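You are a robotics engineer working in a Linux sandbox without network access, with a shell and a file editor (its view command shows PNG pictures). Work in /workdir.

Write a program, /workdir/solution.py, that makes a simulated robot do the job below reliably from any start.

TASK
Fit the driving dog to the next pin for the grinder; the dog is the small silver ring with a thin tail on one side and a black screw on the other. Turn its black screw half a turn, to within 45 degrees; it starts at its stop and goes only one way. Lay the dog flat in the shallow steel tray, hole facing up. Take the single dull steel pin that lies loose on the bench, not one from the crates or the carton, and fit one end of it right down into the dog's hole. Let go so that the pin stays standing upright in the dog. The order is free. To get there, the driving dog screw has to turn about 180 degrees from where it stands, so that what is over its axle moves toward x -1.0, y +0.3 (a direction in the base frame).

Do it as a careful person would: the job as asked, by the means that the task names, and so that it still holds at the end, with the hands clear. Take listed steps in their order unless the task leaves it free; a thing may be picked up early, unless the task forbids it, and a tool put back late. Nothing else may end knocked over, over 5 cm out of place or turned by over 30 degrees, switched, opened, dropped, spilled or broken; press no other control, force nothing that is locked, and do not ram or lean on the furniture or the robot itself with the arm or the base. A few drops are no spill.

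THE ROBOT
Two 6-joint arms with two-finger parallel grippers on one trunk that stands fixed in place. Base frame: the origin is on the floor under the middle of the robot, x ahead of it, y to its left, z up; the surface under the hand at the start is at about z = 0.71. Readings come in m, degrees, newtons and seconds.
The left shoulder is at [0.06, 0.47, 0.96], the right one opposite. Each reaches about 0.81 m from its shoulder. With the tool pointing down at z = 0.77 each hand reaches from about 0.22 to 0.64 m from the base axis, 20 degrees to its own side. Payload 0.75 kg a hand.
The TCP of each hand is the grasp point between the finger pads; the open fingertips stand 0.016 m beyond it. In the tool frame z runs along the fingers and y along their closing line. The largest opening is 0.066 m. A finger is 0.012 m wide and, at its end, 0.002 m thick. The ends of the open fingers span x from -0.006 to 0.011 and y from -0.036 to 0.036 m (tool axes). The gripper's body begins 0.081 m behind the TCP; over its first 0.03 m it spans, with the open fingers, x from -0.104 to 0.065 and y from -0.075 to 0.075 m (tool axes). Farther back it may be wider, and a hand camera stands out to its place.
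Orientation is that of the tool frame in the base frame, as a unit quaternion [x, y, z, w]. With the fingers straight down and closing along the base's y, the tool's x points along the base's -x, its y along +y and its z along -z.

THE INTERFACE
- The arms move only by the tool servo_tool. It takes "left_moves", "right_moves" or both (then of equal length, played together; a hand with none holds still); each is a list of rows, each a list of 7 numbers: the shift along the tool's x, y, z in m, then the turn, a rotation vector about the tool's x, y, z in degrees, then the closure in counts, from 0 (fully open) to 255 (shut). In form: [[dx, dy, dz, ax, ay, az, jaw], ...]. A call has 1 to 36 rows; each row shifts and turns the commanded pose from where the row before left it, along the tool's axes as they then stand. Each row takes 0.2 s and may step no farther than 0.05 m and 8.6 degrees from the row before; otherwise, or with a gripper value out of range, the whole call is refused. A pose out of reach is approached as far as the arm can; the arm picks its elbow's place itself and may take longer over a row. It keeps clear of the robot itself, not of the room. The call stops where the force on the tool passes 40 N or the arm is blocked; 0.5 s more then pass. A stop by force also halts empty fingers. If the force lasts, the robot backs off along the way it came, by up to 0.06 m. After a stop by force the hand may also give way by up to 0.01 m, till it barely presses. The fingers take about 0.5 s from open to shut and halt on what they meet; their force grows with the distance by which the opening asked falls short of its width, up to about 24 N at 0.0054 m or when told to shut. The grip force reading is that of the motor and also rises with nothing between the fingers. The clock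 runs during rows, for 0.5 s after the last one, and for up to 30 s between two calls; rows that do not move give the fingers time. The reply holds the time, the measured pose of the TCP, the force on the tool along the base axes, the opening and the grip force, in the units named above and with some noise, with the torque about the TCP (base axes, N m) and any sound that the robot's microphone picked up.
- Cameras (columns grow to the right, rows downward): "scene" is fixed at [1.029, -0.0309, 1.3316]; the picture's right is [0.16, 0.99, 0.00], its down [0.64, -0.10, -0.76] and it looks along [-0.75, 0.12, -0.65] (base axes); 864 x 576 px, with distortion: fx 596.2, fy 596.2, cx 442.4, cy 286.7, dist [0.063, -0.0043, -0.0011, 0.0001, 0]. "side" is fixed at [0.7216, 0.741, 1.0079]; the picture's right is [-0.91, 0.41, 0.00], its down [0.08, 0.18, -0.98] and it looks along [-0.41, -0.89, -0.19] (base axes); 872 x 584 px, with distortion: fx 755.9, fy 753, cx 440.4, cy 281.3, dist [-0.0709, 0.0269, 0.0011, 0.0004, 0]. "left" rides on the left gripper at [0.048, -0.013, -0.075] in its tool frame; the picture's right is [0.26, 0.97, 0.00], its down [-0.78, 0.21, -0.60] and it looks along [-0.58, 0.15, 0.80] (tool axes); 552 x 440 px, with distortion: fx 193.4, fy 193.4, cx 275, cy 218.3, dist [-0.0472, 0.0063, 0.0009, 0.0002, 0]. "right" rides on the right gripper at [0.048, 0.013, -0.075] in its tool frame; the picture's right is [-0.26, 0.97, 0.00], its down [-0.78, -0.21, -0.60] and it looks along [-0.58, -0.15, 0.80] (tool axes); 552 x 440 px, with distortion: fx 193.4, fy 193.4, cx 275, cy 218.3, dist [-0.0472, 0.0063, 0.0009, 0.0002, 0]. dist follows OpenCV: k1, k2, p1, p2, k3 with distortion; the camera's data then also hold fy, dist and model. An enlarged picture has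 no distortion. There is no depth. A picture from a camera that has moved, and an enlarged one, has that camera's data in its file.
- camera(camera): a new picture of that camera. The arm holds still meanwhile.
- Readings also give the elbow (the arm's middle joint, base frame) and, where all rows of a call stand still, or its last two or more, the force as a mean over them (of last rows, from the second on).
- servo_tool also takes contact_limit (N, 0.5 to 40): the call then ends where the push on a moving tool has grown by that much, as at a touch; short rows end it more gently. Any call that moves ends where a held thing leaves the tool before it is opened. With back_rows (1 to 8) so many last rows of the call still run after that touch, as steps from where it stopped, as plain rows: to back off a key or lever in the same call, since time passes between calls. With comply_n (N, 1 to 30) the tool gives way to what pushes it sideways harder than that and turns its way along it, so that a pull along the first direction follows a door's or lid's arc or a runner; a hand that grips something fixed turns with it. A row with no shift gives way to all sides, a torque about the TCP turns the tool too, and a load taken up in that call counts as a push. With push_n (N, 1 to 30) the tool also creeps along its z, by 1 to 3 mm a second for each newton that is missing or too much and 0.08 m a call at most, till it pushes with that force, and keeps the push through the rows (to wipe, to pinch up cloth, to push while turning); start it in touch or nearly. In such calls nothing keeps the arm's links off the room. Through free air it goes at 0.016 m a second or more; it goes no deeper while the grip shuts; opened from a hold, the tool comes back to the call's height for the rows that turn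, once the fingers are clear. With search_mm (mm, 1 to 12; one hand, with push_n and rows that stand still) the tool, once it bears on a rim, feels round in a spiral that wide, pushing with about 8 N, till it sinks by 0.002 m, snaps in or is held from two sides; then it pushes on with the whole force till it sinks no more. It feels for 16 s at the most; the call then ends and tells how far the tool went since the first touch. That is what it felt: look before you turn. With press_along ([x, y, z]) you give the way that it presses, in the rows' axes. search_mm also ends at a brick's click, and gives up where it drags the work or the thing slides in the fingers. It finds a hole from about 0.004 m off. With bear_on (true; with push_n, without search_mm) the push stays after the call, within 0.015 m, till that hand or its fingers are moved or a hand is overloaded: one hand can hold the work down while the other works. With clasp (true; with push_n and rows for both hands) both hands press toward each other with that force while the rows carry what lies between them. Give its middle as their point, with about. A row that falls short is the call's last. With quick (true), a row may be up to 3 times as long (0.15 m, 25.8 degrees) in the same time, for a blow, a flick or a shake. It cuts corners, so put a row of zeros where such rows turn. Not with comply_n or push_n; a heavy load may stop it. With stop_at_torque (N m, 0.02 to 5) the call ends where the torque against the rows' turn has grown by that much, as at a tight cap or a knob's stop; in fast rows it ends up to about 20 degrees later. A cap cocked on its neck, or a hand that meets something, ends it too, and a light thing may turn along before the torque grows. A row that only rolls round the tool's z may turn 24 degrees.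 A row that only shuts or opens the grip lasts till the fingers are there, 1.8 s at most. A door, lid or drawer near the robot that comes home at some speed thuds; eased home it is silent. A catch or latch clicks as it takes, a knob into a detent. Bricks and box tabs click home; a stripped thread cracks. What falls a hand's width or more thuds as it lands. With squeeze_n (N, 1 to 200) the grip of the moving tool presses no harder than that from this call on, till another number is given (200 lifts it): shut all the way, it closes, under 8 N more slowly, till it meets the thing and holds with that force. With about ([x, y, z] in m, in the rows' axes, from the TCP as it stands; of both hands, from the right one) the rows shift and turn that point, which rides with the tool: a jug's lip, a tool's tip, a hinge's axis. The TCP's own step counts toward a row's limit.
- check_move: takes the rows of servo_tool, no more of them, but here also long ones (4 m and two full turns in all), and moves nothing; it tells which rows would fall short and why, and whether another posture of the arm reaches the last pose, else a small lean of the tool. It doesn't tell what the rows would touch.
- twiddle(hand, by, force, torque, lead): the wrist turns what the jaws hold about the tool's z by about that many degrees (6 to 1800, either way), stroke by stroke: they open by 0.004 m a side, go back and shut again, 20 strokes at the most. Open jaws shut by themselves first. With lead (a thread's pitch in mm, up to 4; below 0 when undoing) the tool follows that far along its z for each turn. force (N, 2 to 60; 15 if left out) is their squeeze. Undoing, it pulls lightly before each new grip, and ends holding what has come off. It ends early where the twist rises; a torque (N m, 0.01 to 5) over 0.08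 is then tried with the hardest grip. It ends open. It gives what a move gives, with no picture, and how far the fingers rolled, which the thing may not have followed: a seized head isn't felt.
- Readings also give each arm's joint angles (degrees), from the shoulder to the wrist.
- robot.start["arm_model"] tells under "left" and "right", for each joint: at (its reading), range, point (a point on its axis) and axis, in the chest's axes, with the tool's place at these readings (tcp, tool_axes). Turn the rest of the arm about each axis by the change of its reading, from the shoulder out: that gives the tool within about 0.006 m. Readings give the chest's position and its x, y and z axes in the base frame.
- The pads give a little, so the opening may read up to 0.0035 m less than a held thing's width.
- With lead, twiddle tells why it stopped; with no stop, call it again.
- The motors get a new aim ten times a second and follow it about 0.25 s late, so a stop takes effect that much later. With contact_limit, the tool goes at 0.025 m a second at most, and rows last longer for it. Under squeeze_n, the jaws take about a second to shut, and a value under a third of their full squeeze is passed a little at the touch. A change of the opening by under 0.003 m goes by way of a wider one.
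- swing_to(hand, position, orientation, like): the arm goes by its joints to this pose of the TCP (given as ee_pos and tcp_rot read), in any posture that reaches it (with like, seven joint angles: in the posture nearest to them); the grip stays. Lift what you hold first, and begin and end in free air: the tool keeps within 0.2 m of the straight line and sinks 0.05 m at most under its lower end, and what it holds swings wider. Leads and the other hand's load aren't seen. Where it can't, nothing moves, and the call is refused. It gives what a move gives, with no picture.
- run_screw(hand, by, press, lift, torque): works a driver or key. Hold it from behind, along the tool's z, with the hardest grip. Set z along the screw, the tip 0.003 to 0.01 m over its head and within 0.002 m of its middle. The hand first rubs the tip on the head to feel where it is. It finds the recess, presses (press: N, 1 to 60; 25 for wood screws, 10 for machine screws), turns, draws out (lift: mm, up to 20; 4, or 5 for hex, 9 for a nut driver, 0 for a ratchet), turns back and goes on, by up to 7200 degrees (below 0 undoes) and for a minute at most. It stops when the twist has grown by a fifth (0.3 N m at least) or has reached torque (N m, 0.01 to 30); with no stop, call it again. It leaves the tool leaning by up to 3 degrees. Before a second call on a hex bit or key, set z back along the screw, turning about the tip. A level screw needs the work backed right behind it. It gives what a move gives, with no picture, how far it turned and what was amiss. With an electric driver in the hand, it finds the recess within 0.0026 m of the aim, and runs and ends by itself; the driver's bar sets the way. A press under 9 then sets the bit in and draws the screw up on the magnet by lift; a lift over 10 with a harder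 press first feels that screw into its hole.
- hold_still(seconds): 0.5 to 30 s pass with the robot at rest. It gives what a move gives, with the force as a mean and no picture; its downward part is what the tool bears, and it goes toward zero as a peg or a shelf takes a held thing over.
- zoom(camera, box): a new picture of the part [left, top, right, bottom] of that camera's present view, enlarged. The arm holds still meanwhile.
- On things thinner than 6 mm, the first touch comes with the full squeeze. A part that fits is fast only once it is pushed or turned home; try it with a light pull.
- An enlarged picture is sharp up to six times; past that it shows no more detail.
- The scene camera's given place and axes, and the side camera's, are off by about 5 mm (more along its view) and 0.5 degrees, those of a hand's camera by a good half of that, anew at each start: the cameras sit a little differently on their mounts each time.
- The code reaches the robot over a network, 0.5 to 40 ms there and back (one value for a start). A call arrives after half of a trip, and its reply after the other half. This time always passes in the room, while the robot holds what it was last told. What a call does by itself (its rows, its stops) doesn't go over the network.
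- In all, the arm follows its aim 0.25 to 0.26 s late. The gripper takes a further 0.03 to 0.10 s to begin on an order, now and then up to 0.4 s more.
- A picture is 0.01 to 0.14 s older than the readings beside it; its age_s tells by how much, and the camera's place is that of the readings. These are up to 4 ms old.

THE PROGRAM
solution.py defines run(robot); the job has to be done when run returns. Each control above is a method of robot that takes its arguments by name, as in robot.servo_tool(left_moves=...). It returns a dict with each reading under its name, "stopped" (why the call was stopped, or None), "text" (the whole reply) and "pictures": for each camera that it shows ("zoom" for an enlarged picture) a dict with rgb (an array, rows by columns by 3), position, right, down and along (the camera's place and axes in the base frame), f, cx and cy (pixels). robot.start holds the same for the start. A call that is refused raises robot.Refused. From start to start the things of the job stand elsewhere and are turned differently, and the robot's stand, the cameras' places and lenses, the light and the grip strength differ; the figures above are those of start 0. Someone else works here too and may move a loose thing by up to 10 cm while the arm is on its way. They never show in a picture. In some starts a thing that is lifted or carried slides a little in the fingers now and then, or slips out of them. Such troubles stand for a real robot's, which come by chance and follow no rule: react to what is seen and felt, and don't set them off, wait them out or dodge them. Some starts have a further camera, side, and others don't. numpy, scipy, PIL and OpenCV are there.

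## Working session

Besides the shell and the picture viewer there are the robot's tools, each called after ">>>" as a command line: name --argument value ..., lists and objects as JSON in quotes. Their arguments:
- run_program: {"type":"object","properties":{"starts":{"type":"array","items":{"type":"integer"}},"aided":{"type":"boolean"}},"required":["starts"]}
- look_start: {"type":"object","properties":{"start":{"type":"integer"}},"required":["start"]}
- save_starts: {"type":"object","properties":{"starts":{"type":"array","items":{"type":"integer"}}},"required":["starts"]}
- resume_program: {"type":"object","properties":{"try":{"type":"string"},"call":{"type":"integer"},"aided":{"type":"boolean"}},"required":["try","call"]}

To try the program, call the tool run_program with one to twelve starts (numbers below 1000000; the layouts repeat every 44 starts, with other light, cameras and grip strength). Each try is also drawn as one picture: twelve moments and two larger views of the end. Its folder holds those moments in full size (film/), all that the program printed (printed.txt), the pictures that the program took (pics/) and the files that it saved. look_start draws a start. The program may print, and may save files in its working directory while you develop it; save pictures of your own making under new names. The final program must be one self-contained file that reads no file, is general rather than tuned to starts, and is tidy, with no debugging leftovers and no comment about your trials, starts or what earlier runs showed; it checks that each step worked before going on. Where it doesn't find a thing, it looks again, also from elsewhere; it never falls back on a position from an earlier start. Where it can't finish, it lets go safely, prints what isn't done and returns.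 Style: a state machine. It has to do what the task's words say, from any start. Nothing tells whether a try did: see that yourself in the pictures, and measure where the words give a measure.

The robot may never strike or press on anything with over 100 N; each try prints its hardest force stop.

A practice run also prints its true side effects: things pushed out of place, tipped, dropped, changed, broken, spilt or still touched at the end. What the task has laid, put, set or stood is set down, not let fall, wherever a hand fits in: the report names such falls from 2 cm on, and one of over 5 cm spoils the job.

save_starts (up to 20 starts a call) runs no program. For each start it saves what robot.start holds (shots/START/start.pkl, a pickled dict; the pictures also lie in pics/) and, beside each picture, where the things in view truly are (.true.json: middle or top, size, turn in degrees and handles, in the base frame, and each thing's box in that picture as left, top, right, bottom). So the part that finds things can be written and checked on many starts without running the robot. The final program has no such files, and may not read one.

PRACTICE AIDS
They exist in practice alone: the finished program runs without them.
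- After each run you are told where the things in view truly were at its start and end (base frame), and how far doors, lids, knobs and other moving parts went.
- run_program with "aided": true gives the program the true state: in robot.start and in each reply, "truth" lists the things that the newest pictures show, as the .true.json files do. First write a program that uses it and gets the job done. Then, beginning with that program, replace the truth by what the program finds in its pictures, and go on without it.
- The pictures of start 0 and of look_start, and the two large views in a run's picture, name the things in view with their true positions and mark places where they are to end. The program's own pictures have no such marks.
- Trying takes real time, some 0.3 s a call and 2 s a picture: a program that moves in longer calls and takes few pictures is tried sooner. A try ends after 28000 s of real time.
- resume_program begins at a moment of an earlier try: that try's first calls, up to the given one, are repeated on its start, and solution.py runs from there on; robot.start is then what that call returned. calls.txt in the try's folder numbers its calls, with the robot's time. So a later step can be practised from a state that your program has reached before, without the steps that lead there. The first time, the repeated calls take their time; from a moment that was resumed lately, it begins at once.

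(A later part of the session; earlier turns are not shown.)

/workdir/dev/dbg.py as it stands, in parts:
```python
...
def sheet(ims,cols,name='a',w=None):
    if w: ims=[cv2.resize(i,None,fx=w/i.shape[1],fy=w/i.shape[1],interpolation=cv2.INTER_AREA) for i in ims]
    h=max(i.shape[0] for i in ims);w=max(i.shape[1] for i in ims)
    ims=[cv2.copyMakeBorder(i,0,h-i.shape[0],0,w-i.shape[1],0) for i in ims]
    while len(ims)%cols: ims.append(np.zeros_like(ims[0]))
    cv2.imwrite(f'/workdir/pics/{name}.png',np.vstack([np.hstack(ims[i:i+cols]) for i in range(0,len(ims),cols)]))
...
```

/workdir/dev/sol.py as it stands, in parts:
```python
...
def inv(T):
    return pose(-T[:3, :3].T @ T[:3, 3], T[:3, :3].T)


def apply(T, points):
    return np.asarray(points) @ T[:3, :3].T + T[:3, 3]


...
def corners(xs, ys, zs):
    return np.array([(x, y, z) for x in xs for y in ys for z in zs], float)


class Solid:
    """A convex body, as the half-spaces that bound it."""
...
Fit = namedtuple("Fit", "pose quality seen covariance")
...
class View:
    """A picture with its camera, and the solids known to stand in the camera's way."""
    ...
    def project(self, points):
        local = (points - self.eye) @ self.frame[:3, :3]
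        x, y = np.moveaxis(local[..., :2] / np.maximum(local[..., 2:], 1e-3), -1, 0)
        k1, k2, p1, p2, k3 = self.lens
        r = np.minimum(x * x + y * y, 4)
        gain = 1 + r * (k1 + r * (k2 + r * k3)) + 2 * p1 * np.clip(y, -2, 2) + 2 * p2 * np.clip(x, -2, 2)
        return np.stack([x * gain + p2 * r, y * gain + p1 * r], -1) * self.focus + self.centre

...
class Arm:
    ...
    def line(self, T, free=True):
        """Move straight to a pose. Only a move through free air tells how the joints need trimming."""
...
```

>>> run_program --starts '[0,3,4,7,9,14,23,40]' --aided true

```text
start 0: the program ran to its end; ended at 181 s after 74 calls; force stops 0; side effects: none; picture: runs/025_start0/film.png
truly, at the start (base frame, m): driving dog screw middle [0.35, 0.061, 0.717], turned to 0.0 degrees (shut 0.0, open 450.0); driving dog middle [0.337, 0.018, 0.717], turned 73.0 degrees; steel tray top [0.58, 0.113, 0.713], turned -35.0 degrees; unground steel pin middle [0.289, -0.187, 0.716], turned -151.0 degrees; driving dog bore top [0.342, 0.034, 0.71], turned 53.0 degrees; steel tray middle [0.58, 0.113, 0.722], turned -35.0 degrees; rubber stamp middle [0.75, -0.07, 0.749], turned 90.0 degrees; index card middle [0.74, -0.21, 0.711], turned -90.0 degrees; red reject bin middle [0.63, -0.44, 0.772], turned -90.0 degrees
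truly, at the end (base frame, m): driving dog screw middle [0.58, 0.138, 0.721], turned to 181.0 degrees (shut 0.0, open 450.0); driving dog middle [0.536, 0.13, 0.721], turned 10.0 degrees; steel tray top [0.58, 0.113, 0.713], turned -35.0 degrees; unground steel pin middle [0.289, -0.187, 0.716], turned -151.0 degrees; driving dog bore top [0.552, 0.133, 0.714], turned -10.0 degrees; red reject bin middle [0.63, -0.44, 0.772], turned -90.0 degrees; grey pin crate middle [0.668, 0.689, 0.858], turned 97.0 degrees; ground steel pin middle [0.673, 0.697, 0.832], turned 7.0 degrees; ground steel pin middle [0.671, 0.709, 0.832], turned 7.0 degrees; screw tip middle [0.562, 0.134, 0.721], slid to 0.0005 (shut 0.0, open 0.001); ground steel pin middle [0.668, 0.721, 0.832], turned -173.0 degrees; ground steel pin middle [0.668, 0.734, 0.832], turned -173.0 degrees
truly, parts that move: driving dog screw turns from 0 (shut) to 450 (open) degrees: 0 at the start, 0 to 181 on the way, 181 at the end; screw tip slides from 0 (shut) to 1 (open) mm: 0.5 at the start, 0.5 to 0.5 on the way, 0.5 at the end; comparator plunger slides from 0 (shut) to 5 (open) mm: -0 at the start, -0 to -0 on the way, -0 at the end; comparator arm turns from 0 (shut) to 100 (open) degrees: 100 at the start, 100 to 100 on the way, 100 at the end
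REACH: no hand can take the pin where it lies
REACH: no hand can take the pin where it lies
REACH: no hand can take the pin where it lies
REACH: no hand can take the pin where it lies
REACH: no hand can take the pin where it lies
REACH: no hand can take the pin where it lies
REACH: no hand can take the pin where it lies
REACH: no hand can take the pin where it lies
REACH: no hand can take the pin where it lies
REACH: no hand can take the pin where it lies
REACH: no hand can take the pin where it lies
REACH: no hand can take the pin where it lies
REACH: no hand can take the pin where it lies
REACH: no hand can take the pin where it lies
REACH: no hand can take the pin where it lies
Stopped. Not done: standing the pin in the dog

start 3: the program ran to its end; ended at 427 s after 243 calls; force stops 0; side effects: none; picture: runs/025_start3/film.png
truly, at the start (base frame, m): driving dog screw middle [0.369, 0.038, 0.717], turned to 0.0 degrees (shut 0.0, open 450.0); driving dog middle [0.398, 0.072, 0.717], turned -132.0 degrees; steel tray top [0.6, 0.252, 0.713], turned -152.0 degrees; unground steel pin middle [0.603, -0.071, 0.716], turned 170.0 degrees; driving dog bore top [0.387, 0.059, 0.71], turned -152.0 degrees; steel tray middle [0.6, 0.252, 0.722], turned -152.0 degrees; comparator plunger middle [0.729, 0.559, 0.879], slid to -0.0 (shut 0.0, open 0.005); rubber stamp middle [0.792, 0.339, 0.749], turned 135.0 degrees; supplies drawer middle [0.259, 0.399, 0.607], slid to 0.0 (shut 0.0, open 0.3); comparator arm middle [0.771, 0.601, 0.867], turned to 100.0 degrees (shut 0.0, open 100.0); comparator needle middle [0.769, 0.611, 0.878], turned to -135.0 degrees (shut -140.0, open 140.0); tool drawer middle [0.612, 0.046, 0.607], slid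 to 0.0 (shut 0.0, open 0.3)
truly, at the end (base frame, m): driving dog screw middle [0.559, 0.201, 0.721], turned to 181.1 degrees (shut 0.0, open 450.0); driving dog middle [0.562, 0.246, 0.721], turned -93.0 degrees; steel tray top [0.6, 0.252, 0.713], turned -152.0 degrees; unground steel pin middle [0.561, 0.23, 0.789], turned -165.0 degrees; driving dog bore top [0.561, 0.229, 0.714], turned -113.0 degrees; comparator plunger middle [0.729, 0.559, 0.879], slid to -0.0 (shut 0.0, open 0.005); steel tray middle [0.6, 0.252, 0.722], turned -152.0 degrees; comparator needle middle [0.769, 0.611, 0.878], turned to -135.0 degrees (shut -140.0, open 140.0); comparator arm middle [0.771, 0.601, 0.867], turned to 100.0 degrees (shut 0.0, open 100.0)
truly, parts that move: driving dog screw turns from 0 (shut) to 450 (open) degrees: 0 at the start, 0 to 181.1 on the way, 181.1 at the end; comparator plunger slides from 0 (shut) to 5 (open) mm: -0 at the start, -0 to -0 on the way, -0 at the end; supplies drawer slides from 0 (shut) to 300 (open) mm: 0 at the start, 0 to 0 on the way, 0 at the end; comparator arm turns from 0 (shut) to 100 (open) degrees: 100 at the start, 100 to 100 on the way, 100 at the end; comparator needle turns from -140 (shut) to 140 (open) degrees: -135 at the start, -135 to -135 on the way, -135 at the end; tool drawer slides from 0 (shut) to 300 (open) mm: 0 at the start, 0 to 0 on the way, 0 at the end; screw tip slides from 0 (shut) to 1 (open) mm: 0.5 at the start, 0.5 to 0.5 on the way, 0.5 at the end
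Done: the screw is turned by 180 degrees and the pin stands in the dog, in the tray.

start 4: the program ran to its end; ended at 516 s after 307 calls; force stops 0; side effects: none; picture: runs/025_start4/film.png
truly, at the start (base frame, m): driving dog screw middle [0.312, -0.046, 0.717], turned to 0.0 degrees (shut 0.0, open 450.0); driving dog middle [0.312, -0.002, 0.717], turned -89.0 degrees; steel tray top [0.556, -0.002, 0.713], turned -171.0 degrees; unground steel pin middle [0.368, -0.128, 0.716], turned -36.0 degrees; driving dog bore top [0.312, -0.018, 0.71], turned -109.0 degrees; red reject bin middle [0.63, -0.44, 0.772], turned -90.0 degrees; steel tray middle [0.556, -0.002, 0.722], turned -171.0 degrees; index card middle [0.74, -0.21, 0.711], turned -90.0 degrees; rubber stamp middle [0.75, -0.07, 0.749], turned 90.0 degrees; ink pad middle [0.82, -0.37, 0.718], turned 180.0 degrees
truly, at the end (base frame, m): driving dog screw middle [0.531, -0.025, 0.721], turned to 181.3 degrees (shut 0.0, open 450.0); driving dog middle [0.524, 0.02, 0.721], turned -81.0 degrees; steel tray top [0.556, -0.002, 0.713], turned -171.0 degrees; unground steel pin middle [0.526, 0.004, 0.789], turned 108.0 degrees; driving dog bore top [0.526, 0.004, 0.714], turned -101.0 degrees; red reject bin middle [0.63, -0.44, 0.772], turned -90.0 degrees; grey pin crate middle [0.668, 0.689, 0.858], turned 97.0 degrees
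truly, parts that move: driving dog screw turns from 0 (shut) to 450 (open) degrees: 0 at the start, 0 to 181.3 on the way, 181.3 at the end; supplies drawer slides from 0 (shut) to 300 (open) mm: 0 at the start, 0 to 0 on the way, 0 at the end; screw tip slides from 0 (shut) to 1 (open) mm: 0.5 at the start, 0.5 to 0.5 on the way, 0.5 at the end; comparator plunger slides from 0 (shut) to 5 (open) mm: -0 at the start, -0 to -0 on the way, -0 at the end; comparator arm turns from 0 (shut) to 100 (open) degrees: 100 at the start, 100 to 100 on the way, 100 at the end
GRIP: the dog doesn't show where it was
Done: the screw is turned by 180 degrees and the pin stands in the dog, in the tray.

start 7: the program ran to its end; ended at 324 s after 190 calls; force stops 0; side effects: dog tipped; picture: runs/025_start7/film.png
truly, at the start (base frame, m): driving dog screw middle [0.418, 0.019, 0.717], turned to 0.0 degrees (shut 0.0, open 450.0); driving dog middle [0.386, -0.013, 0.717], turned 45.0 degrees; steel tray top [0.596, 0.0, 0.713], turned -107.0 degrees; unground steel pin middle [0.382, -0.183, 0.716], turned 44.0 degrees; driving dog bore top [0.398, -0.001, 0.71], turned 25.0 degrees; steel tray middle [0.596, 0.0, 0.722], turned -107.0 degrees; tool drawer middle [0.415, -0.1, 0.607], slid to 0.0 (shut 0.0, open 0.3)
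truly, at the end (base frame, m): driving dog screw middle [0.606, -0.036, 0.721], turned to 181.0 degrees (shut 0.0, open 450.0); driving dog middle [0.566, -0.057, 0.721], turned 28.0 degrees; steel tray top [0.596, 0.0, 0.713], turned -107.0 degrees; unground steel pin middle [0.58, -0.049, 0.789], turned 161.0 degrees; driving dog bore top [0.58, -0.049, 0.728], turned 48.0 degrees; red reject bin middle [0.63, -0.39, 0.772], turned -90.0 degrees; supplies drawer middle [0.415, 0.4, 0.607], slid to 0.0 (shut 0.0, open 0.3)
truly, parts that move: driving dog screw turns from 0 (shut) to 450 (open) degrees: 0 at the start, 0 to 181.1 on the way, 181 at the end; tool drawer slides from 0 (shut) to 300 (open) mm: 0 at the start, 0 to 0 on the way, 0 at the end; supplies drawer slides from 0 (shut) to 300 (open) mm: 0 at the start, 0 to 0 on the way, 0 at the end; screw tip slides from 0 (shut) to 1 (open) mm: 0.5 at the start, 0.5 to 0.5 on the way, 0.5 at the end; comparator arm turns from 0 (shut) to 100 (open) degrees: 100 at the start, 100 to 100 on the way, 100 at the end; degreaser spray bottle trigger turns from 0 (shut) to 20 (open) degrees: -0 at the start, -0 to -0 on the way, -0 at the end
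GRIP: the dog doesn't show where it was
OFFER_SCREW: the right arm was stopped: stopped in row 36 (right hand): the held thing left the tool; the commanded pose is now the measured one
LAY_DOG: the right arm was stopped: stopped in row 14 (right hand): the held thing left the tool; the commanded pose is now the measured one
Done: the screw is turned by 180 degrees and the pin stands in the dog, in the tray.

start 9: the program ran to its end; ended at 798 s after 461 calls; force stops 0; side effects: none; picture: runs/025_start9/film.png
truly, at the start (base frame, m): driving dog screw middle [0.402, 0.004, 0.717], turned to 0.0 degrees (shut 0.0, open 450.0); driving dog middle [0.443, 0.021, 0.717], turned -157.0 degrees; steel tray top [0.642, 0.212, 0.713], turned -136.0 degrees; unground steel pin middle [0.593, -0.116, 0.716], turned -75.0 degrees; driving dog bore top [0.428, 0.015, 0.71], turned -177.0 degrees; steel tray middle [0.642, 0.212, 0.722], turned -136.0 degrees; tool drawer middle [0.612, 0.046, 0.607], slid to 0.0 (shut 0.0, open 0.3); supplies drawer middle [0.259, 0.399, 0.607], slid to 0.0 (shut 0.0, open 0.3); rubber stamp middle [0.792, 0.339, 0.749], turned 135.0 degrees
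truly, at the end (base frame, m): driving dog screw middle [0.62, 0.161, 0.721], turned to 181.0 degrees (shut 0.0, open 450.0); driving dog middle [0.621, 0.206, 0.721], turned -92.0 degrees; steel tray top [0.642, 0.212, 0.713], turned -136.0 degrees; unground steel pin middle [0.621, 0.189, 0.789], turned 127.0 degrees; driving dog bore top [0.621, 0.189, 0.714], turned -112.0 degrees; comparator arm middle [0.771, 0.601, 0.867], turned to 100.0 degrees (shut 0.0, open 100.0); steel tray middle [0.642, 0.212, 0.722], turned -136.0 degrees
truly, parts that move: driving dog screw turns from 0 (shut) to 450 (open) degrees: 0 at the start, 0 to 181 on the way, 181 at the end; tool drawer slides from 0 (shut) to 300 (open) mm: 0 at the start, 0 to 0 on the way, 0 at the end; supplies drawer slides from 0 (shut) to 300 (open) mm: 0 at the start, 0 to 0 on the way, 0 at the end; screw tip slides from 0 (shut) to 1 (open) mm: 0.5 at the start, 0.5 to 0.5 on the way, 0.5 at the end; comparator arm turns from 0 (shut) to 100 (open) degrees: 100 at the start, 100 to 100 on the way, 100 at the end
REACH: the dog doesn't show where it was
Done: the screw is turned by 180 degrees and the pin stands in the dog, in the tray.

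start 14: the program ran to its end; ended at 341 s after 193 calls; force stops 0; side effects: none; picture: runs/025_start14/film.png
truly, at the start (base frame, m): driving dog screw middle [0.347, 0.147, 0.717], turned to 0.0 degrees (shut 0.0, open 450.0); driving dog middle [0.303, 0.139, 0.717], turned 9.0 degrees; steel tray top [0.537, 0.041, 0.713], turned 17.0 degrees; unground steel pin middle [0.284, -0.152, 0.716], turned -116.0 degrees; driving dog bore top [0.319, 0.142, 0.71], turned -11.0 degrees; steel tray middle [0.537, 0.041, 0.722], turned 17.0 degrees; tool drawer middle [0.415, -0.05, 0.607], slid to 0.0 (shut 0.0, open 0.3); supplies drawer middle [0.415, 0.45, 0.607], slid to 0.0 (shut 0.0, open 0.3)
truly, at the end (base frame, m): driving dog screw middle [0.497, 0.005, 0.721], turned to 180.4 degrees (shut 0.0, open 450.0); driving dog middle [0.482, 0.048, 0.721], turned -70.0 degrees; steel tray top [0.537, 0.041, 0.713], turned 17.0 degrees; unground steel pin middle [0.487, 0.032, 0.789], turned -31.0 degrees; driving dog bore top [0.487, 0.032, 0.714], turned -90.0 degrees; red reject bin middle [0.63, -0.34, 0.772], turned -90.0 degrees
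truly, parts that move: driving dog screw turns from 0 (shut) to 450 (open) degrees: 0 at the start, 0 to 180.4 on the way, 180.4 at the end; tool drawer slides from 0 (shut) to 300 (open) mm: 0 at the start, 0 to 0 on the way, 0 at the end; supplies drawer slides from 0 (shut) to 300 (open) mm: 0 at the start, 0 to 0 on the way, 0 at the end; screw tip slides from 0 (shut) to 1 (open) mm: 0.5 at the start, 0.5 to 0.5 on the way, 0.5 at the end; comparator plunger slides from 0 (shut) to 5 (open) mm: -0 at the start, -0 to -0 on the way, -0 at the end
GRIP: the dog doesn't show where it was
Done: the screw is turned by 179 degrees and the pin stands in the dog, in the tray.

start 23: the program ran to its end; ended at 369 s after 207 calls; force stops 0; side effects: none; picture: runs/025_start23/film.png
truly, at the start (base frame, m): driving dog screw middle [0.453, -0.033, 0.717], turned to 0.0 degrees (shut 0.0, open 450.0); driving dog middle [0.447, 0.011, 0.717], turned -83.0 degrees; steel tray top [0.604, 0.293, 0.713], turned 165.0 degrees; unground steel pin middle [0.564, 0.038, 0.716], turned 92.0 degrees; driving dog bore top [0.449, -0.005, 0.71], turned -103.0 degrees; steel tray middle [0.604, 0.293, 0.722], turned 165.0 degrees; masking tape middle [0.262, 0.247, 0.596], turned 135.0 degrees
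truly, at the end (base frame, m): driving dog screw middle [0.581, 0.278, 0.721], turned to 180.7 degrees (shut 0.0, open 450.0); driving dog middle [0.558, 0.317, 0.721], turned -59.0 degrees; steel tray top [0.602, 0.292, 0.713], turned 165.0 degrees; unground steel pin middle [0.566, 0.303, 0.789], turned 7.0 degrees; driving dog bore top [0.566, 0.303, 0.714], turned -79.0 degrees; comparator plunger middle [0.729, 0.559, 0.879], slid to -0.0 (shut 0.0, open 0.005); steel tray middle [0.602, 0.292, 0.722], turned 165.0 degrees; comparator needle middle [0.769, 0.611, 0.878], turned to -135.0 degrees (shut -140.0, open 140.0); comparator arm middle [0.771, 0.601, 0.867], turned to 100.0 degrees (shut 0.0, open 100.0)
truly, parts that move: driving dog screw turns from 0 (shut) to 450 (open) degrees: 0 at the start, 0 to 180.7 on the way, 180.7 at the end; tool drawer slides from 0 (shut) to 300 (open) mm: 0 at the start, 0 to 0 on the way, 0 at the end; supplies drawer slides from 0 (shut) to 300 (open) mm: 0 at the start, 0 to 0 on the way, 0 at the end; comparator plunger slides from 0 (shut) to 5 (open) mm: -0 at the start, -0 to -0 on the way, -0 at the end; comparator needle turns from -140 (shut) to 140 (open) degrees: -135 at the start, -135 to -135 on the way, -135 at the end; comparator arm turns from 0 (shut) to 100 (open) degrees: 100 at the start, 100 to 100 on the way, 100 at the end; screw tip slides from 0 (shut) to 1 (open) mm: 0.5 at the start, 0.5 to 0.5 on the way, 0.5 at the end
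GRIP: the dog doesn't show where it was
Done: the screw is turned by 180 degrees and the pin stands in the dog, in the tray.

start 40: the program ran to its end; ended at 943 s after 565 calls; force stops 0; side effects: none; picture: runs/025_start40/film.png
truly, at the start (base frame, m): driving dog screw middle [0.273, -0.061, 0.717], turned to 0.0 degrees (shut 0.0, open 450.0); driving dog middle [0.23, -0.048, 0.717], turned -16.0 degrees; steel tray top [0.494, -0.067, 0.713], turned 6.0 degrees; unground steel pin middle [0.375, -0.222, 0.716], turned 180.0 degrees; driving dog bore top [0.246, -0.053, 0.71], turned -36.0 degrees; red reject bin middle [0.58, -0.44, 0.772], turned -90.0 degrees; steel tray middle [0.494, -0.067, 0.722], turned 6.0 degrees; index card middle [0.69, -0.21, 0.711], turned -90.0 degrees; rubber stamp middle [0.7, -0.07, 0.749], turned 90.0 degrees; ink pad middle [0.77, -0.37, 0.718], turned 180.0 degrees
truly, at the end (base frame, m): driving dog screw middle [0.506, -0.049, 0.721], turned to 179.3 degrees (shut 0.0, open 450.0); driving dog middle [0.463, -0.064, 0.721], turned 19.0 degrees; steel tray top [0.494, -0.066, 0.713], turned 5.0 degrees; unground steel pin middle [0.479, -0.059, 0.789], turned -125.0 degrees; driving dog bore top [0.479, -0.059, 0.714], turned -1.0 degrees; red reject bin middle [0.58, -0.44, 0.772], turned -90.0 degrees; grey pin crate middle [0.618, 0.689, 0.858], turned 97.0 degrees; lower grey crate middle [0.618, 0.689, 0.761], turned 97.0 degrees
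truly, parts that move: driving dog screw turns from 0 (shut) to 450 (open) degrees: 0 at the start, 0 to 179.3 on the way, 179.3 at the end; tool drawer slides from 0 (shut) to 300 (open) mm: 0 at the start, 0 to 0 on the way, 0 at the end; supplies drawer slides from 0 (shut) to 300 (open) mm: 0 at the start, 0 to 0 on the way, 0 at the end; screw tip slides from 0 (shut) to 1 (open) mm: 0.5 at the start, 0.5 to 0.5 on the way, 0.5 at the end; comparator arm turns from 0 (shut) to 100 (open) degrees: 100 at the start, 100 to 100 on the way, 100 at the end
Done: the screw is turned by 180 degrees and the pin stands in the dog, in the tray.
```

```bash
cd /workdir; cat > lg.sh <<'E'
#!/bin/bash
# compact log
sed -E "s/\{'[^}]*\}//; s/screw:[-0-9.]+ //; s/ +/ /g" runs/$1/out.txt | cut -c1-${2:-170}
E
chmod +x lg.sh; ./lg.sh 025_start7 | grep -v "sight\|travel" | head -120; grep -m3 -A3 "REACH t=1" runs/025_start0/out.txt | cut -c1-200
```

```text
== PREPARE t=0 {} [0.066, 0.066] dog:[0.386, -0.013, 0.717],y45.0,t0,0.71 pin:[0.382, -0.183, 0.716],y44.0,t0,0.71
 [1] fingers q=0.73 seen=1.00 off [ 4.3 1.4 0.8 0. 0. -0.1]
 [2] fingers q=0.75 seen=1.00 off [ 0.2 0. -1.7 -0. 0.1 0.2]
== SURVEY t=0 {} [0.066, 0.066] dog:[0.386, -0.013, 0.717],y45.0,t0,0.71 pin:[0.382, -0.183, 0.716],y44.0,t0,0.71
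 candidate tray 0.69 [591.5 0. 735. ] 72.0
 [3] scene tray q=0.78 seen=1.00 off [-1.7 0.3 -2.2 -0.4 -0.2 0.5]
 candidate dog 0.58 [390. 1.5 717. ] 48.00000000000001
 [4] scene dog q=0.73 seen=1.00 off [-0.5 0.5 -0.1 0. -0.2 -3.4]
 candidate pin 0.71 [ 372. -182. 716.] 45.0
 [5] scene pin q=0.85 seen=1.00 off [-2. 0.7 -3.2 -0.5 0.5 -0.9]
 [6] left tray q=0.91 seen=0.50 off [ 10.6 17.1 -16.2 -0.3 1.1 3.6]
 [7] right tray q=0.91 seen=0.47 off [ 1.4 11.1 -2.1 -1.1 -1.5 3.2]
== CHOOSE t=0 [0.066, 0.066] dog:[0.386, -0.013, 0.717],y45.0,t0,0.71 pin:[0.382, -0.183, 0.716],y44.0,t0,0.71
== REACH t=0 [0.066, 0.066] dog:[0.386, -0.013, 0.717],y45.0,t0,0.71 pin:[0.382, -0.183, 0.716],y44.0,t0,0.71
 pick right dog True 7.4 [ 53.14 34.43 98.2 10.62 17.97 -19.96] [ 0.48 0.13 -0.87] [-2.26 -0.6 12.48]
 [8] right dog q=0.71 seen=1.00 off [ 2.1 -3.3 0.1 -0.3 -0.1 0.3]
== GRIP t=23 [0.066, 0.066] dog:[0.386, -0.013, 0.717],y45.0,t0,0.71 pin:[0.382, -0.183, 0.716],y44.0,t0,0.71
 [9] right dog q=0.19 seen=0.65 off [-5.8 12.2 11.3 -0.8 0.4 94.2]
SETBACK the dog doesn't show where it was
== RECOVER t=29 [0.066, 0.048] dog:[0.368, 0.065, 0.717],y-19.0,t0,0.71 pin:[0.382, -0.183, 0.716],y44.0,t0,0.71
== SURVEY t=34 [0.066, 0.064] dog:[0.368, 0.065, 0.717],y-19.0,t0,0.71 pin:[0.382, -0.183, 0.716],y44.0,t0,0.71
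 candidate dog 0.56 [384. 60. 717.] -15.999999999999988
 [10] scene dog q=0.78 seen=1.00 off [-0.6 1.2 -1.1 0. -0.2 -3.1]
 [11] left tray q=0.70 seen=0.75 off [ 2. -7.7 1.4 -0.8 0.2 0.1]
 [12] right tray q=0.68 seen=0.63 off [ 1.8 -1.1 -0.7 -0.2 -0.3 -0.1]
== CHOOSE t=34 [0.066, 0.064] dog:[0.368, 0.065, 0.717],y-19.0,t0,0.71 pin:[0.382, -0.183, 0.716],y44.0,t0,0.71
== REACH t=34 [0.066, 0.064] dog:[0.368, 0.065, 0.717],y-19.0,t0,0.71 pin:[0.382, -0.183, 0.716],y44.0,t0,0.71
 pick right dog True 8.3 [ 70.21 50.39 66.49 -34.02 51.53 74.18] [ 0.43 0.25 -0.87] [-2.02 -1.17 12.48]
 [13] right dog q=0.80 seen=1.00 off [ 0.2 -1.1 0.2 -0.1 -0.2 0. ]
== GRIP t=44 [0.066, 0.064] dog:[0.368, 0.065, 0.717],y-19.0,t0,0.71 pin:[0.382, -0.183, 0.716],y44.0,t0,0.71
 [14] right dog q=0.80 seen=1.00 off [ 0.1 0.1 0.4 0. -0.1 0.1]
 at [-0.33 0.31 -0.8 0.05 -0.01 -0.05]
 [15] right dog q=0.77 seen=0.93 off [-0. -0.7 0.2 -0. -0.2 -0.2]
== CHOOSE t=58 [0.066, 0.033] dog:[0.367, 0.064, 0.752],y-19.0,t0,0.745 pin:[0.382, -0.183, 0.716],y44.0,t0,0.71
== OFFER_SCREW t=58 [0.066, 0.033] dog:[0.367, 0.064, 0.752],y-19.0,t0,0.745 pin:[0.382, -0.183, 0.716],y44.0,t0,0.71
SETBACK the right arm was stopped: stopped in row 36 (right hand): the held thing left the tool; the commanded pose is now the measured one
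== RECOVER t=67 [0.066, 0.0] dog:[0.352, 0.008, 0.717],y48.0,t180,0.71 pin:[0.382, -0.183, 0.716],y44.0,t0,0.71
== SURVEY t=73 [0.066, 0.066] dog:[0.352, 0.008, 0.717],y48.0,t180,0.71 pin:[0.382, -0.183, 0.716],y44.0,t0,0.71
 candidate dog 0.48 [364.5 19.5 717. ] 40.0
 [16] scene dog q=0.71 seen=1.00 off [ 0.4 1.1 -0.3 0.1 -0.7 7.1]
 [17] left tray q=0.72 seen=0.75 off [ 1.4 -3. -2.6 -0.3 -0.1 -0. ]
== CHOOSE t=73 [0.066, 0.066] dog:[0.352, 0.008, 0.717],y48.0,t180,0.71 pin:[0.382, -0.183, 0.716],y44.0,t0,0.71
== REACH t=73 [0.066, 0.066] dog:[0.352, 0.008, 0.717],y48.0,t180,0.71 pin:[0.382, -0.183, 0.716],y44.0,t0,0.71
 pick right dog True 7.6 [ 50.03 34.33 106.33 -100.26 -17.8 74.83] [ 0.56 0.32 -0.77] [-3.35 -1.93 12.07]
 [18] right dog q=0.57 seen=1.00 off [ 0.9 0.4 0.1 -0.4 -0.7 1.3]
== GRIP t=81 [0.066, 0.066] dog:[0.352, 0.008, 0.717],y48.0,t180,0.71 pin:[0.382, -0.183, 0.716],y44.0,t0,0.71
 [19] right dog q=0.73 seen=1.00 off [ 0.1 0.8 0.4 -0.1 -0.2 -0.4]
 at [ 0.41 0.38 -0.61 0.07 -0.2 0.01]
 [20] right dog q=0.78 seen=0.91 off [ 0.4 0.2 0.5 -0.2 0.1 -0.5]
== CHOOSE t=91 [0.066, 0.0328] dog:[0.352, 0.008, 0.755],y48.0,t180,0.748 pin:[0.382, -0.183, 0.716],y44.0,t0,0.71
== OFFER_SCREW t=91 [0.066, 0.0328] dog:[0.352, 0.008, 0.755],y48.0,t180,0.748 pin:[0.382, -0.183, 0.716],y44.0,t0,0.71
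 [21] right dog q=0.71 seen=0.92 off [-0.1 0.1 -0.4 0.4 1.1 -1.3]
 meeting [360.2 0.4 761.03] [0.03 0.9 0.43]
== TURN_SCREW t=98 [0.066, 0.0328] dog:[0.359, -0.015, 0.753],y88.0,t155,0.732 pin:[0.382, -0.183, 0.716],y44.0,t0,0.71
 [22] left dog q=0.73 seen=0.93 off [ 3.8 -1.8 -1.1 -0. -0.3 0. ]
 [23] left dog q=0.77 seen=0.94 off [-0.3 -0. -0.1 0.1 -0.2 -0. ]
 [24] left dog q=0.59 seen=0.92 off [ 0.2 0.5 0.3 0. -0. 0. ]
 [25] left dog q=0.62 seen=0.92 off [-0.2 0. 0. 0. 0. -0. ]
 turned 44.9 0.0112 0.0328 dog:[0.36, -0.016, 0.754],y88.0,t155,0.733 pin:[0.382, -0.183, 0.716],y44.0,t0,0.71
 turned 90.0 0.0112 0.0328 dog:[0.36, -0.015, 0.754],y88.0,t155,0.733 pin:[0.382, -0.183, 0.716],y44.0,t0,0.71
 turned 134.7 0.0112 0.0328 dog:[0.36, -0.015, 0.754],y88.0,t155,0.733 pin:[0.382, -0.183, 0.716],y44.0,t0,0.71
 turned 180.1 0.0112 0.0328 dog:[0.36, -0.015, 0.754],y88.0,t155,0.734 pin:[0.382, -0.183, 0.716],y44.0,t0,0.71
== CHOOSE t=158 [0.066, 0.0328] dog:[0.36, -0.015, 0.755],y88.0,t155,0.734 pin:[0.382, -0.183, 0.716],y44.0,t0,0.71
== LAY_DOG t=158 [0.066, 0.0328] dog:[0.36, -0.015, 0.755],y88.0,t155,0.734 pin:[0.382, -0.183, 0.716],y44.0,t0,0.71
 [26] right dog q=0.72 seen=0.91 off [-0. 0.2 -0. 0. 0.1 -0.3]
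 berth [-52.5 0. -15. ] -45.00000000000001
SETBACK the right arm was stopped: stopped in row 14 (right hand): the held thing left the tool; the commanded pose is now the measured one
== RECOVER t=174 [0.066, 0.0] dog:[0.409, -0.039, 0.717],y71.0,t180,0.71 pin:[0.382, -0.183, 0.716],y44.0,t0,0.71
== SURVEY t=180 [0.066, 0.066] dog:[0.409, -0.039, 0.717],y71.0,t180,0.71 pin:[0.382, -0.183, 0.716],y44.0,t0,0.71
 candidate dog 0.55 [415.5 -24. 717. ] 72.0
 [27] scene dog q=0.75 seen=1.00 off [ 0.5 0.1 0.4 0.3 -0. -1.5]
 [28] left tray q=0.70 seen=0.72 off [ 0.3 -2.6 -3.2 -0.2 -0. -0.1]
 [29] right tray q=0.59 seen=0.64 off [-0.8 -0.1 -0.4 -0.2 -0.2 -0.2]
== CHOOSE t=180 [0.066, 0.066] dog:[0.409, -0.039, 0.717],y71.0,t180,0.71 pin:[0.382, -0.183, 0.716],y44.0,t0,0.71
== REACH t=180 [0.066, 0.066] dog:[0.409, -0.039, 0.717],y71.0,t180,0.71 pin:[0.382, -0.183, 0.716],y44.0,t0,0.71
 pick right dog True 7.2 [ 34.7 42.57 88.91 -125.49 -45.65 71.15] [ 0.56 0.32 -0.77] [-3.35 -1.93 12.07]
 [30] right dog q=0.58 seen=1.00 off [-0.4 1.2 0.4 0.1 -0.2 1.5]
== GRIP t=188 [0.066, 0.066] dog:[0.409, -0.039, 0.717],y71.0,t180,0.71 pin:[0.382, -0.183, 0.716],y44.0,t0,0.71
 [31] right dog q=0.59 seen=1.00 off [ 0.1 0.2 0.6 0. -0.2 0.9]
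 at [ 0.47 0.16 -0.1 0.2 0.05 0.14]
 [32] right dog q=0.75 seen=0.91 off [-0.8 0.8 0.7 0.2 -0.1 -1.3]
== CHOOSE t=199 [0.066, 0.0328] dog:[0.407, -0.04, 0.756],y71.0,t180,0.749 pin:[0.382, -0.183, 0.716],y44.0,t0,0.71
== LAY_DOG t=199 [0.066, 0.0328] dog:[0.407, -0.04, 0.756],y71.0,t180,0.749 pin:[0.382, -0.183, 0.716],y44.0,t0,0.71
 [33] right dog q=0.75 seen=0.90 off [-0. 0. -0. -0. -0. -0.]
 berth [-52.5 0. -15. ] -45.00000000000001
 [34] right tray q=0.71 seen=0.67 off [-1.1 0.1 0.3 -0.3 0.1 0. ]
 [35] right dog q=0.68 seen=0.90 off [-0.1 -0.1 0. -0.1 -0. 0.2]
 [36] right dog q=0.73 seen=0.85 off [-0.2 -0.3 0.1 -0. -0.1 -0.2]
 put [-0.88 -1.44 -2.12 -0.19 0.25 -0.08]
 [37] right dog q=0.70 seen=0.93 off [ 0.3 0.4 1.6 -0. -0.3 -0.3]
== CHOOSE t=220 [0.066, 0.0658] dog:[0.567, -0.056, 0.721],y28.0,t180,0.714 pin:[0.382, -0.183, 0.716],y44.0,t0,0.71
== REACH t=220 [0.066, 0.0658] dog:[0.567, -0.056, 0.721],y28.0,t180,0.714 pin:[0.382, -0.183, 0.716],y44.0,t0,0.71
 pick right pin True 5.8 [42.46 48.62 66.84 -1.86 86.55 -5.13] [-0.37 0. -0.93] [-2.31 0. 10.52]
 [38] right pin q=0.88 seen=1.00 off [-1.7 0.3 1.2 0. -0. -0.4]
== GRIP t=228 [0.066, 0.0658] dog:[0.567, -0.056, 0.721],y28.0,t180,0.714 pin:[0.382, -0.183, 0.716],y44.0,t0,0.71
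 [39] right pin q=0.85 seen=1.00 off [-0.5 -0.3 0.3 0.1 -0.1 -0.1]
 at [-1.33 -1.03 0.3 -0.27 0.28 -0.07]
 [40] right pin q=0.92 seen=0.80 off [-0.4 -1.2 -0. 0.6 -0.6 0. ]
== CHOOSE t=240 [0.066, 0.0112] dog:[0.567, -0.056, 0.721],y28.0,t180,0.714 pin:[0.381, -0.184, 0.751],y44.0,t1,0.745
== AIM_PIN t=240 [0.066, 0.0112] dog:[0.567, -0.056, 0.721],y28.0,t180,0.714 pin:[0.381, -0.184, 0.751],y44.0,t1,0.745
 [41] left tray q=0.75 seen=0.96 off [ 0.4 0.3 -0.9 0.1 0. 0.2]
 [42] left dog q=0.74 seen=1.00 off [-0.4 -1.9 0.3 0.1 -0.2 0.5]
 [43] right pin q=0.66 seen=0.81 off [ 0.3 -0. -0.5 0.7 -1. 0. ]
== ENTER t=256 [0.066, 0.0112] dog:[0.567, -0.056, 0.721],y28.0,t180,0.714 pin:[0.583, -0.046, 0.836],y45.0,t89,0.761
 [44] scene stick q=0.79 seen=0.50 off [-0.7 -0.1 -0. -0.9 0.9 -0. ]
 [45] scene ring q=0.80 seen=0.83 off [-0.1 -0.5 2.5 -0.1 -0.2 0.1]
 [46] left stick q=0.83 seen=0.35 off [ 1.6 -0.6 -1.7 -1.4 1.4 -0. ]
 [47] left ring q=0.70 seen=0.97 off [-0.1 -0.4 -0. 0.1 0.1 0.2]
 [48] right stick q=0.70 seen=0.42 off [-0.2 0. 0.1 -0.1 0.1 -0. ]
 [49] right ring q=0.76 seen=0.44 off [-0.8 -0.7 1.6 -0.1 0.2 -0.2]
 gauge [-1.43 -0.9 13.9 ] expected [-0.02 -0.27 14.25] residuals [ 0.01 -0.57 -0.09 0. 0.07 0.36] lean [1.76 1.07] [0.01 0.01 0.01]
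 [50] scene stick q=0.74 seen=0.48 off [-3. -1.5 0. -0.2 0.4 0. ]
 [51] scene ring q=0.76 seen=0.84 off [-0.3 -0.5 2.1 -0.1 -0.1 0.1]
 [52] left stick q=0.86 seen=0.35 off [-0.7 -2.6 -1.2 0. 0.1 0. ]
 [53] left ring q=0.73 seen=0.97 off [-0. -1.2 0. 0.1 -0. 0.3]
 [54] right stick q=0.68 seen=0.49 off [-1.7 -0.9 -1.1 0. -0.2 -0. ]
 [55] right ring q=0.79 seen=0.40 off [-0.6 -0.9 1.5 -0.1 0.1 -0.1]
 gauge [ 0.13 0.13 13.92] expected [ 1.82 0.9 14.56] residuals [ 0.15 0.92 0.23 0.1 0.19 -0.89] lean [ 0.15 -0.1 ] [-0.01 -0. -0.01]
 crept 0 [-0.07 0.06] [-0.01 0.25 -0.06 -0.07 -0.05 0.08]
 dipped [-0.17 -0.43 -0.52] dog:[0.567, -0.056, 0.721],y28.0,t180,0.714 pin:[0.581, -0.049, 0.803],y51.0,t90,0.728
== REACH t=144 {'tray': [576.0, 113.0, 735.0, 145], 'pin': [160.0, 455.0, 716.0, 0], 'dog': [548.0, 133.0, 720.0, 10]} [0.0658, 0.066] screw:181.0 dog:[0.536, 0.13, 0.721],y10.0,t0,0.714 pin:[0.289, -
SETBACK no hand can take the pin where it lies
== RECOVER t=144 {'tray': [576.0, 113.0, 735.0, 145], 'pin': [160.0, 455.0, 716.0, 0], 'dog': [548.0, 133.0, 720.0, 10]} [0.0658, 0.066] screw:181.0 dog:[0.536, 0.13, 0.721],y10.0,t0,0.714 pin:[0.289,
== SURVEY t=144 {'tray': [576.0, 113.0, 735.0, 145], 'pin': [160.0, 455.0, 716.0, 0], 'dog': [548.0, 133.0, 720.0, 10]} [0.0658, 0.066] screw:181.0 dog:[0.536, 0.13, 0.721],y10.0,t0,0.714 pin:[0.289, 
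--
== REACH t=144 {'tray': [576.0, 113.0, 735.0, 145], 'pin': [160.0, 455.0, 716.0, 0], 'dog': [548.0, 133.0, 720.0, 10]} [0.0658, 0.066] screw:181.0 dog:[0.536, 0.13, 0.721],y10.0,t0,0.714 pin:[0.289, -
SETBACK no hand can take the pin where it lies
== RECOVER t=144 {'tray': [576.0, 113.0, 735.0, 145], 'pin': [160.0, 455.0, 716.0, 0], 'dog': [548.0, 133.0, 720.0, 10]} [0.0658, 0.066] screw:181.0 dog:[0.536, 0.13, 0.721],y10.0,t0,0.714 pin:[0.289,
== SURVEY t=144 {'tray': [576.0, 113.0, 735.0, 145], 'pin': [160.0, 455.0, 716.0, 0], 'dog': [548.0, 133.0, 720.0, 10]} [0.0658, 0.066] screw:181.0 dog:[0.536, 0.13, 0.721],y10.0,t0,0.714 pin:[0.289, 
--
== REACH t=144 {'tray': [576.0, 113.0, 735.0, 145], 'pin': [160.0, 455.0, 716.0, 0], 'dog': [548.0, 133.0, 720.0, 10]} [0.0658, 0.066] screw:181.0 dog:[0.536, 0.13, 0.721],y10.0,t0,0.714 pin:[0.289, -
SETBACK no hand can take the pin where it lies
== RECOVER t=144 {'tray': [576.0, 113.0, 735.0, 145], 'pin': [160.0, 455.0, 716.0, 0], 'dog': [548.0, 133.0, 720.0, 10]} [0.0658, 0.066] screw:181.0 dog:[0.536, 0.13, 0.721],y10.0,t0,0.714 pin:[0.289,
== SURVEY t=144 {'tray': [576.0, 113.0, 735.0, 145], 'pin': [160.0, 455.0, 716.0, 0], 'dog': [548.0, 133.0, 720.0, 10]} [0.0658, 0.066] screw:181.0 dog:[0.536, 0.13, 0.721],y10.0,t0,0.714 pin:[0.289, 
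```

```bash
cd /workdir/dev; cat > vw.py <<'E'
from sol import *
import pickle,glob,sys
def load(run,n):
    f=glob.glob(f'/workdir/runs/{run}/v/{n:03d}_*.pkl')[0]; return loadf(f)
def loadf(f):
    d=pickle.load(open(f,'rb'))
    v=View(cv2.imdecode(d['png'],1).astype(np.float32),d['frame'],d['focus'],d['centre'],d['lens'],[Solid(p) for p in d['screens']])
    return v,d['guess'],Fit(*d['fit'])
def crop(v,T,pts,size=500,mar=8):
    P=v.project(apply(T,pts));c=(P.min(0)+P.max(0))/2;h=(P.max(0)-P.min(0)).max()/2+mar
    s=size/2/h;M=np.float32([[s,0,size/2-s*c[0]],[0,s,size/2-s*c[1]]])
    return (255*(np.clip(cv2.warpAffine(v.image,M,(size,size),flags=cv2.INTER_CUBIC),0,255)[...,::-1]/255)**.7).astype(np.uint8)
E
python3 - <<'E'
from vw import *
from dbg import sheet
ims=[]
for n in (14,15,10,19,32,27):
    v,g,f=load('025_start7',n); ims.append(crop(v,f.pose,corners((-.02,.034),(-.017,.017),(-.007,.007))))
sheet(ims,3)
E
```

```text
(no output)
```

View /workdir/pics/a.png

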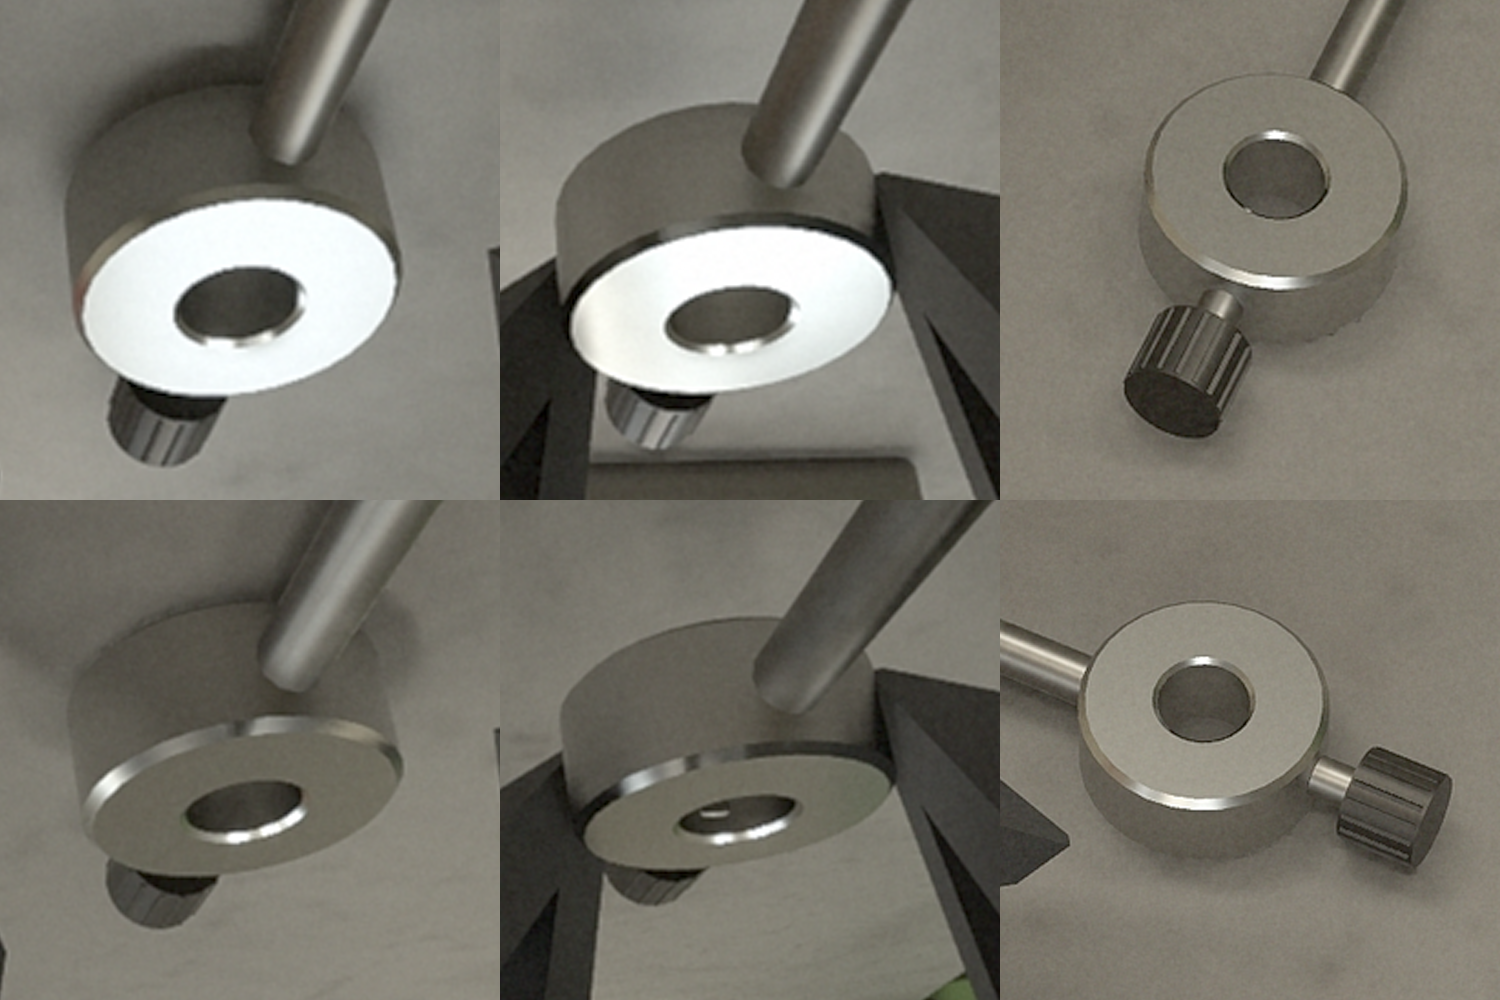

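```bash
cd /workdir/dev; python3 - <<'E'
from vw import *
from dbg import sheet
ims=[]
L=[('025_start7',n) for n in (4,10,16,27,22,23,24,25,45)]+[('025_start3',4),('025_start9',4),('024_start28',4),('024_start1',4),('025_start23',4),('025_start14',4)]
for r,n in L:
    v,g,f=load(r,n)
    a=np.radians(np.arange(-180,180,0.25));x=np.linspace(0.0235,0.0335,50)
    P=np.stack(np.broadcast_arrays(x[:,None],0.0066*np.sin(a)[None],0.0066*np.cos(a)[None]),-1)
    N=P*(0,1,1); e=apply(inv(f.pose),v.eye); vis=((e-P)*N).sum(-1)>0
    px=v.project(apply(f.pose,P)).astype(np.float32)
    im=cv2.remap(v.image,px,None,cv2.INTER_CUBIC)*vis[...,None]
    im=(255*np.clip(im[...,::-1]/np.percentile(im[vis],98),0,1)**.8).astype(np.uint8).copy(); cv2.putText(im,f'{r} {n}',(3,14),0,.5,(0,255,255))
    for k in range(0,1440,120): cv2.line(im,(k,45),(k,50),(0,0,255))
    ims.append(im)
sheet(ims,1)
E
```

```text
(no output)
```

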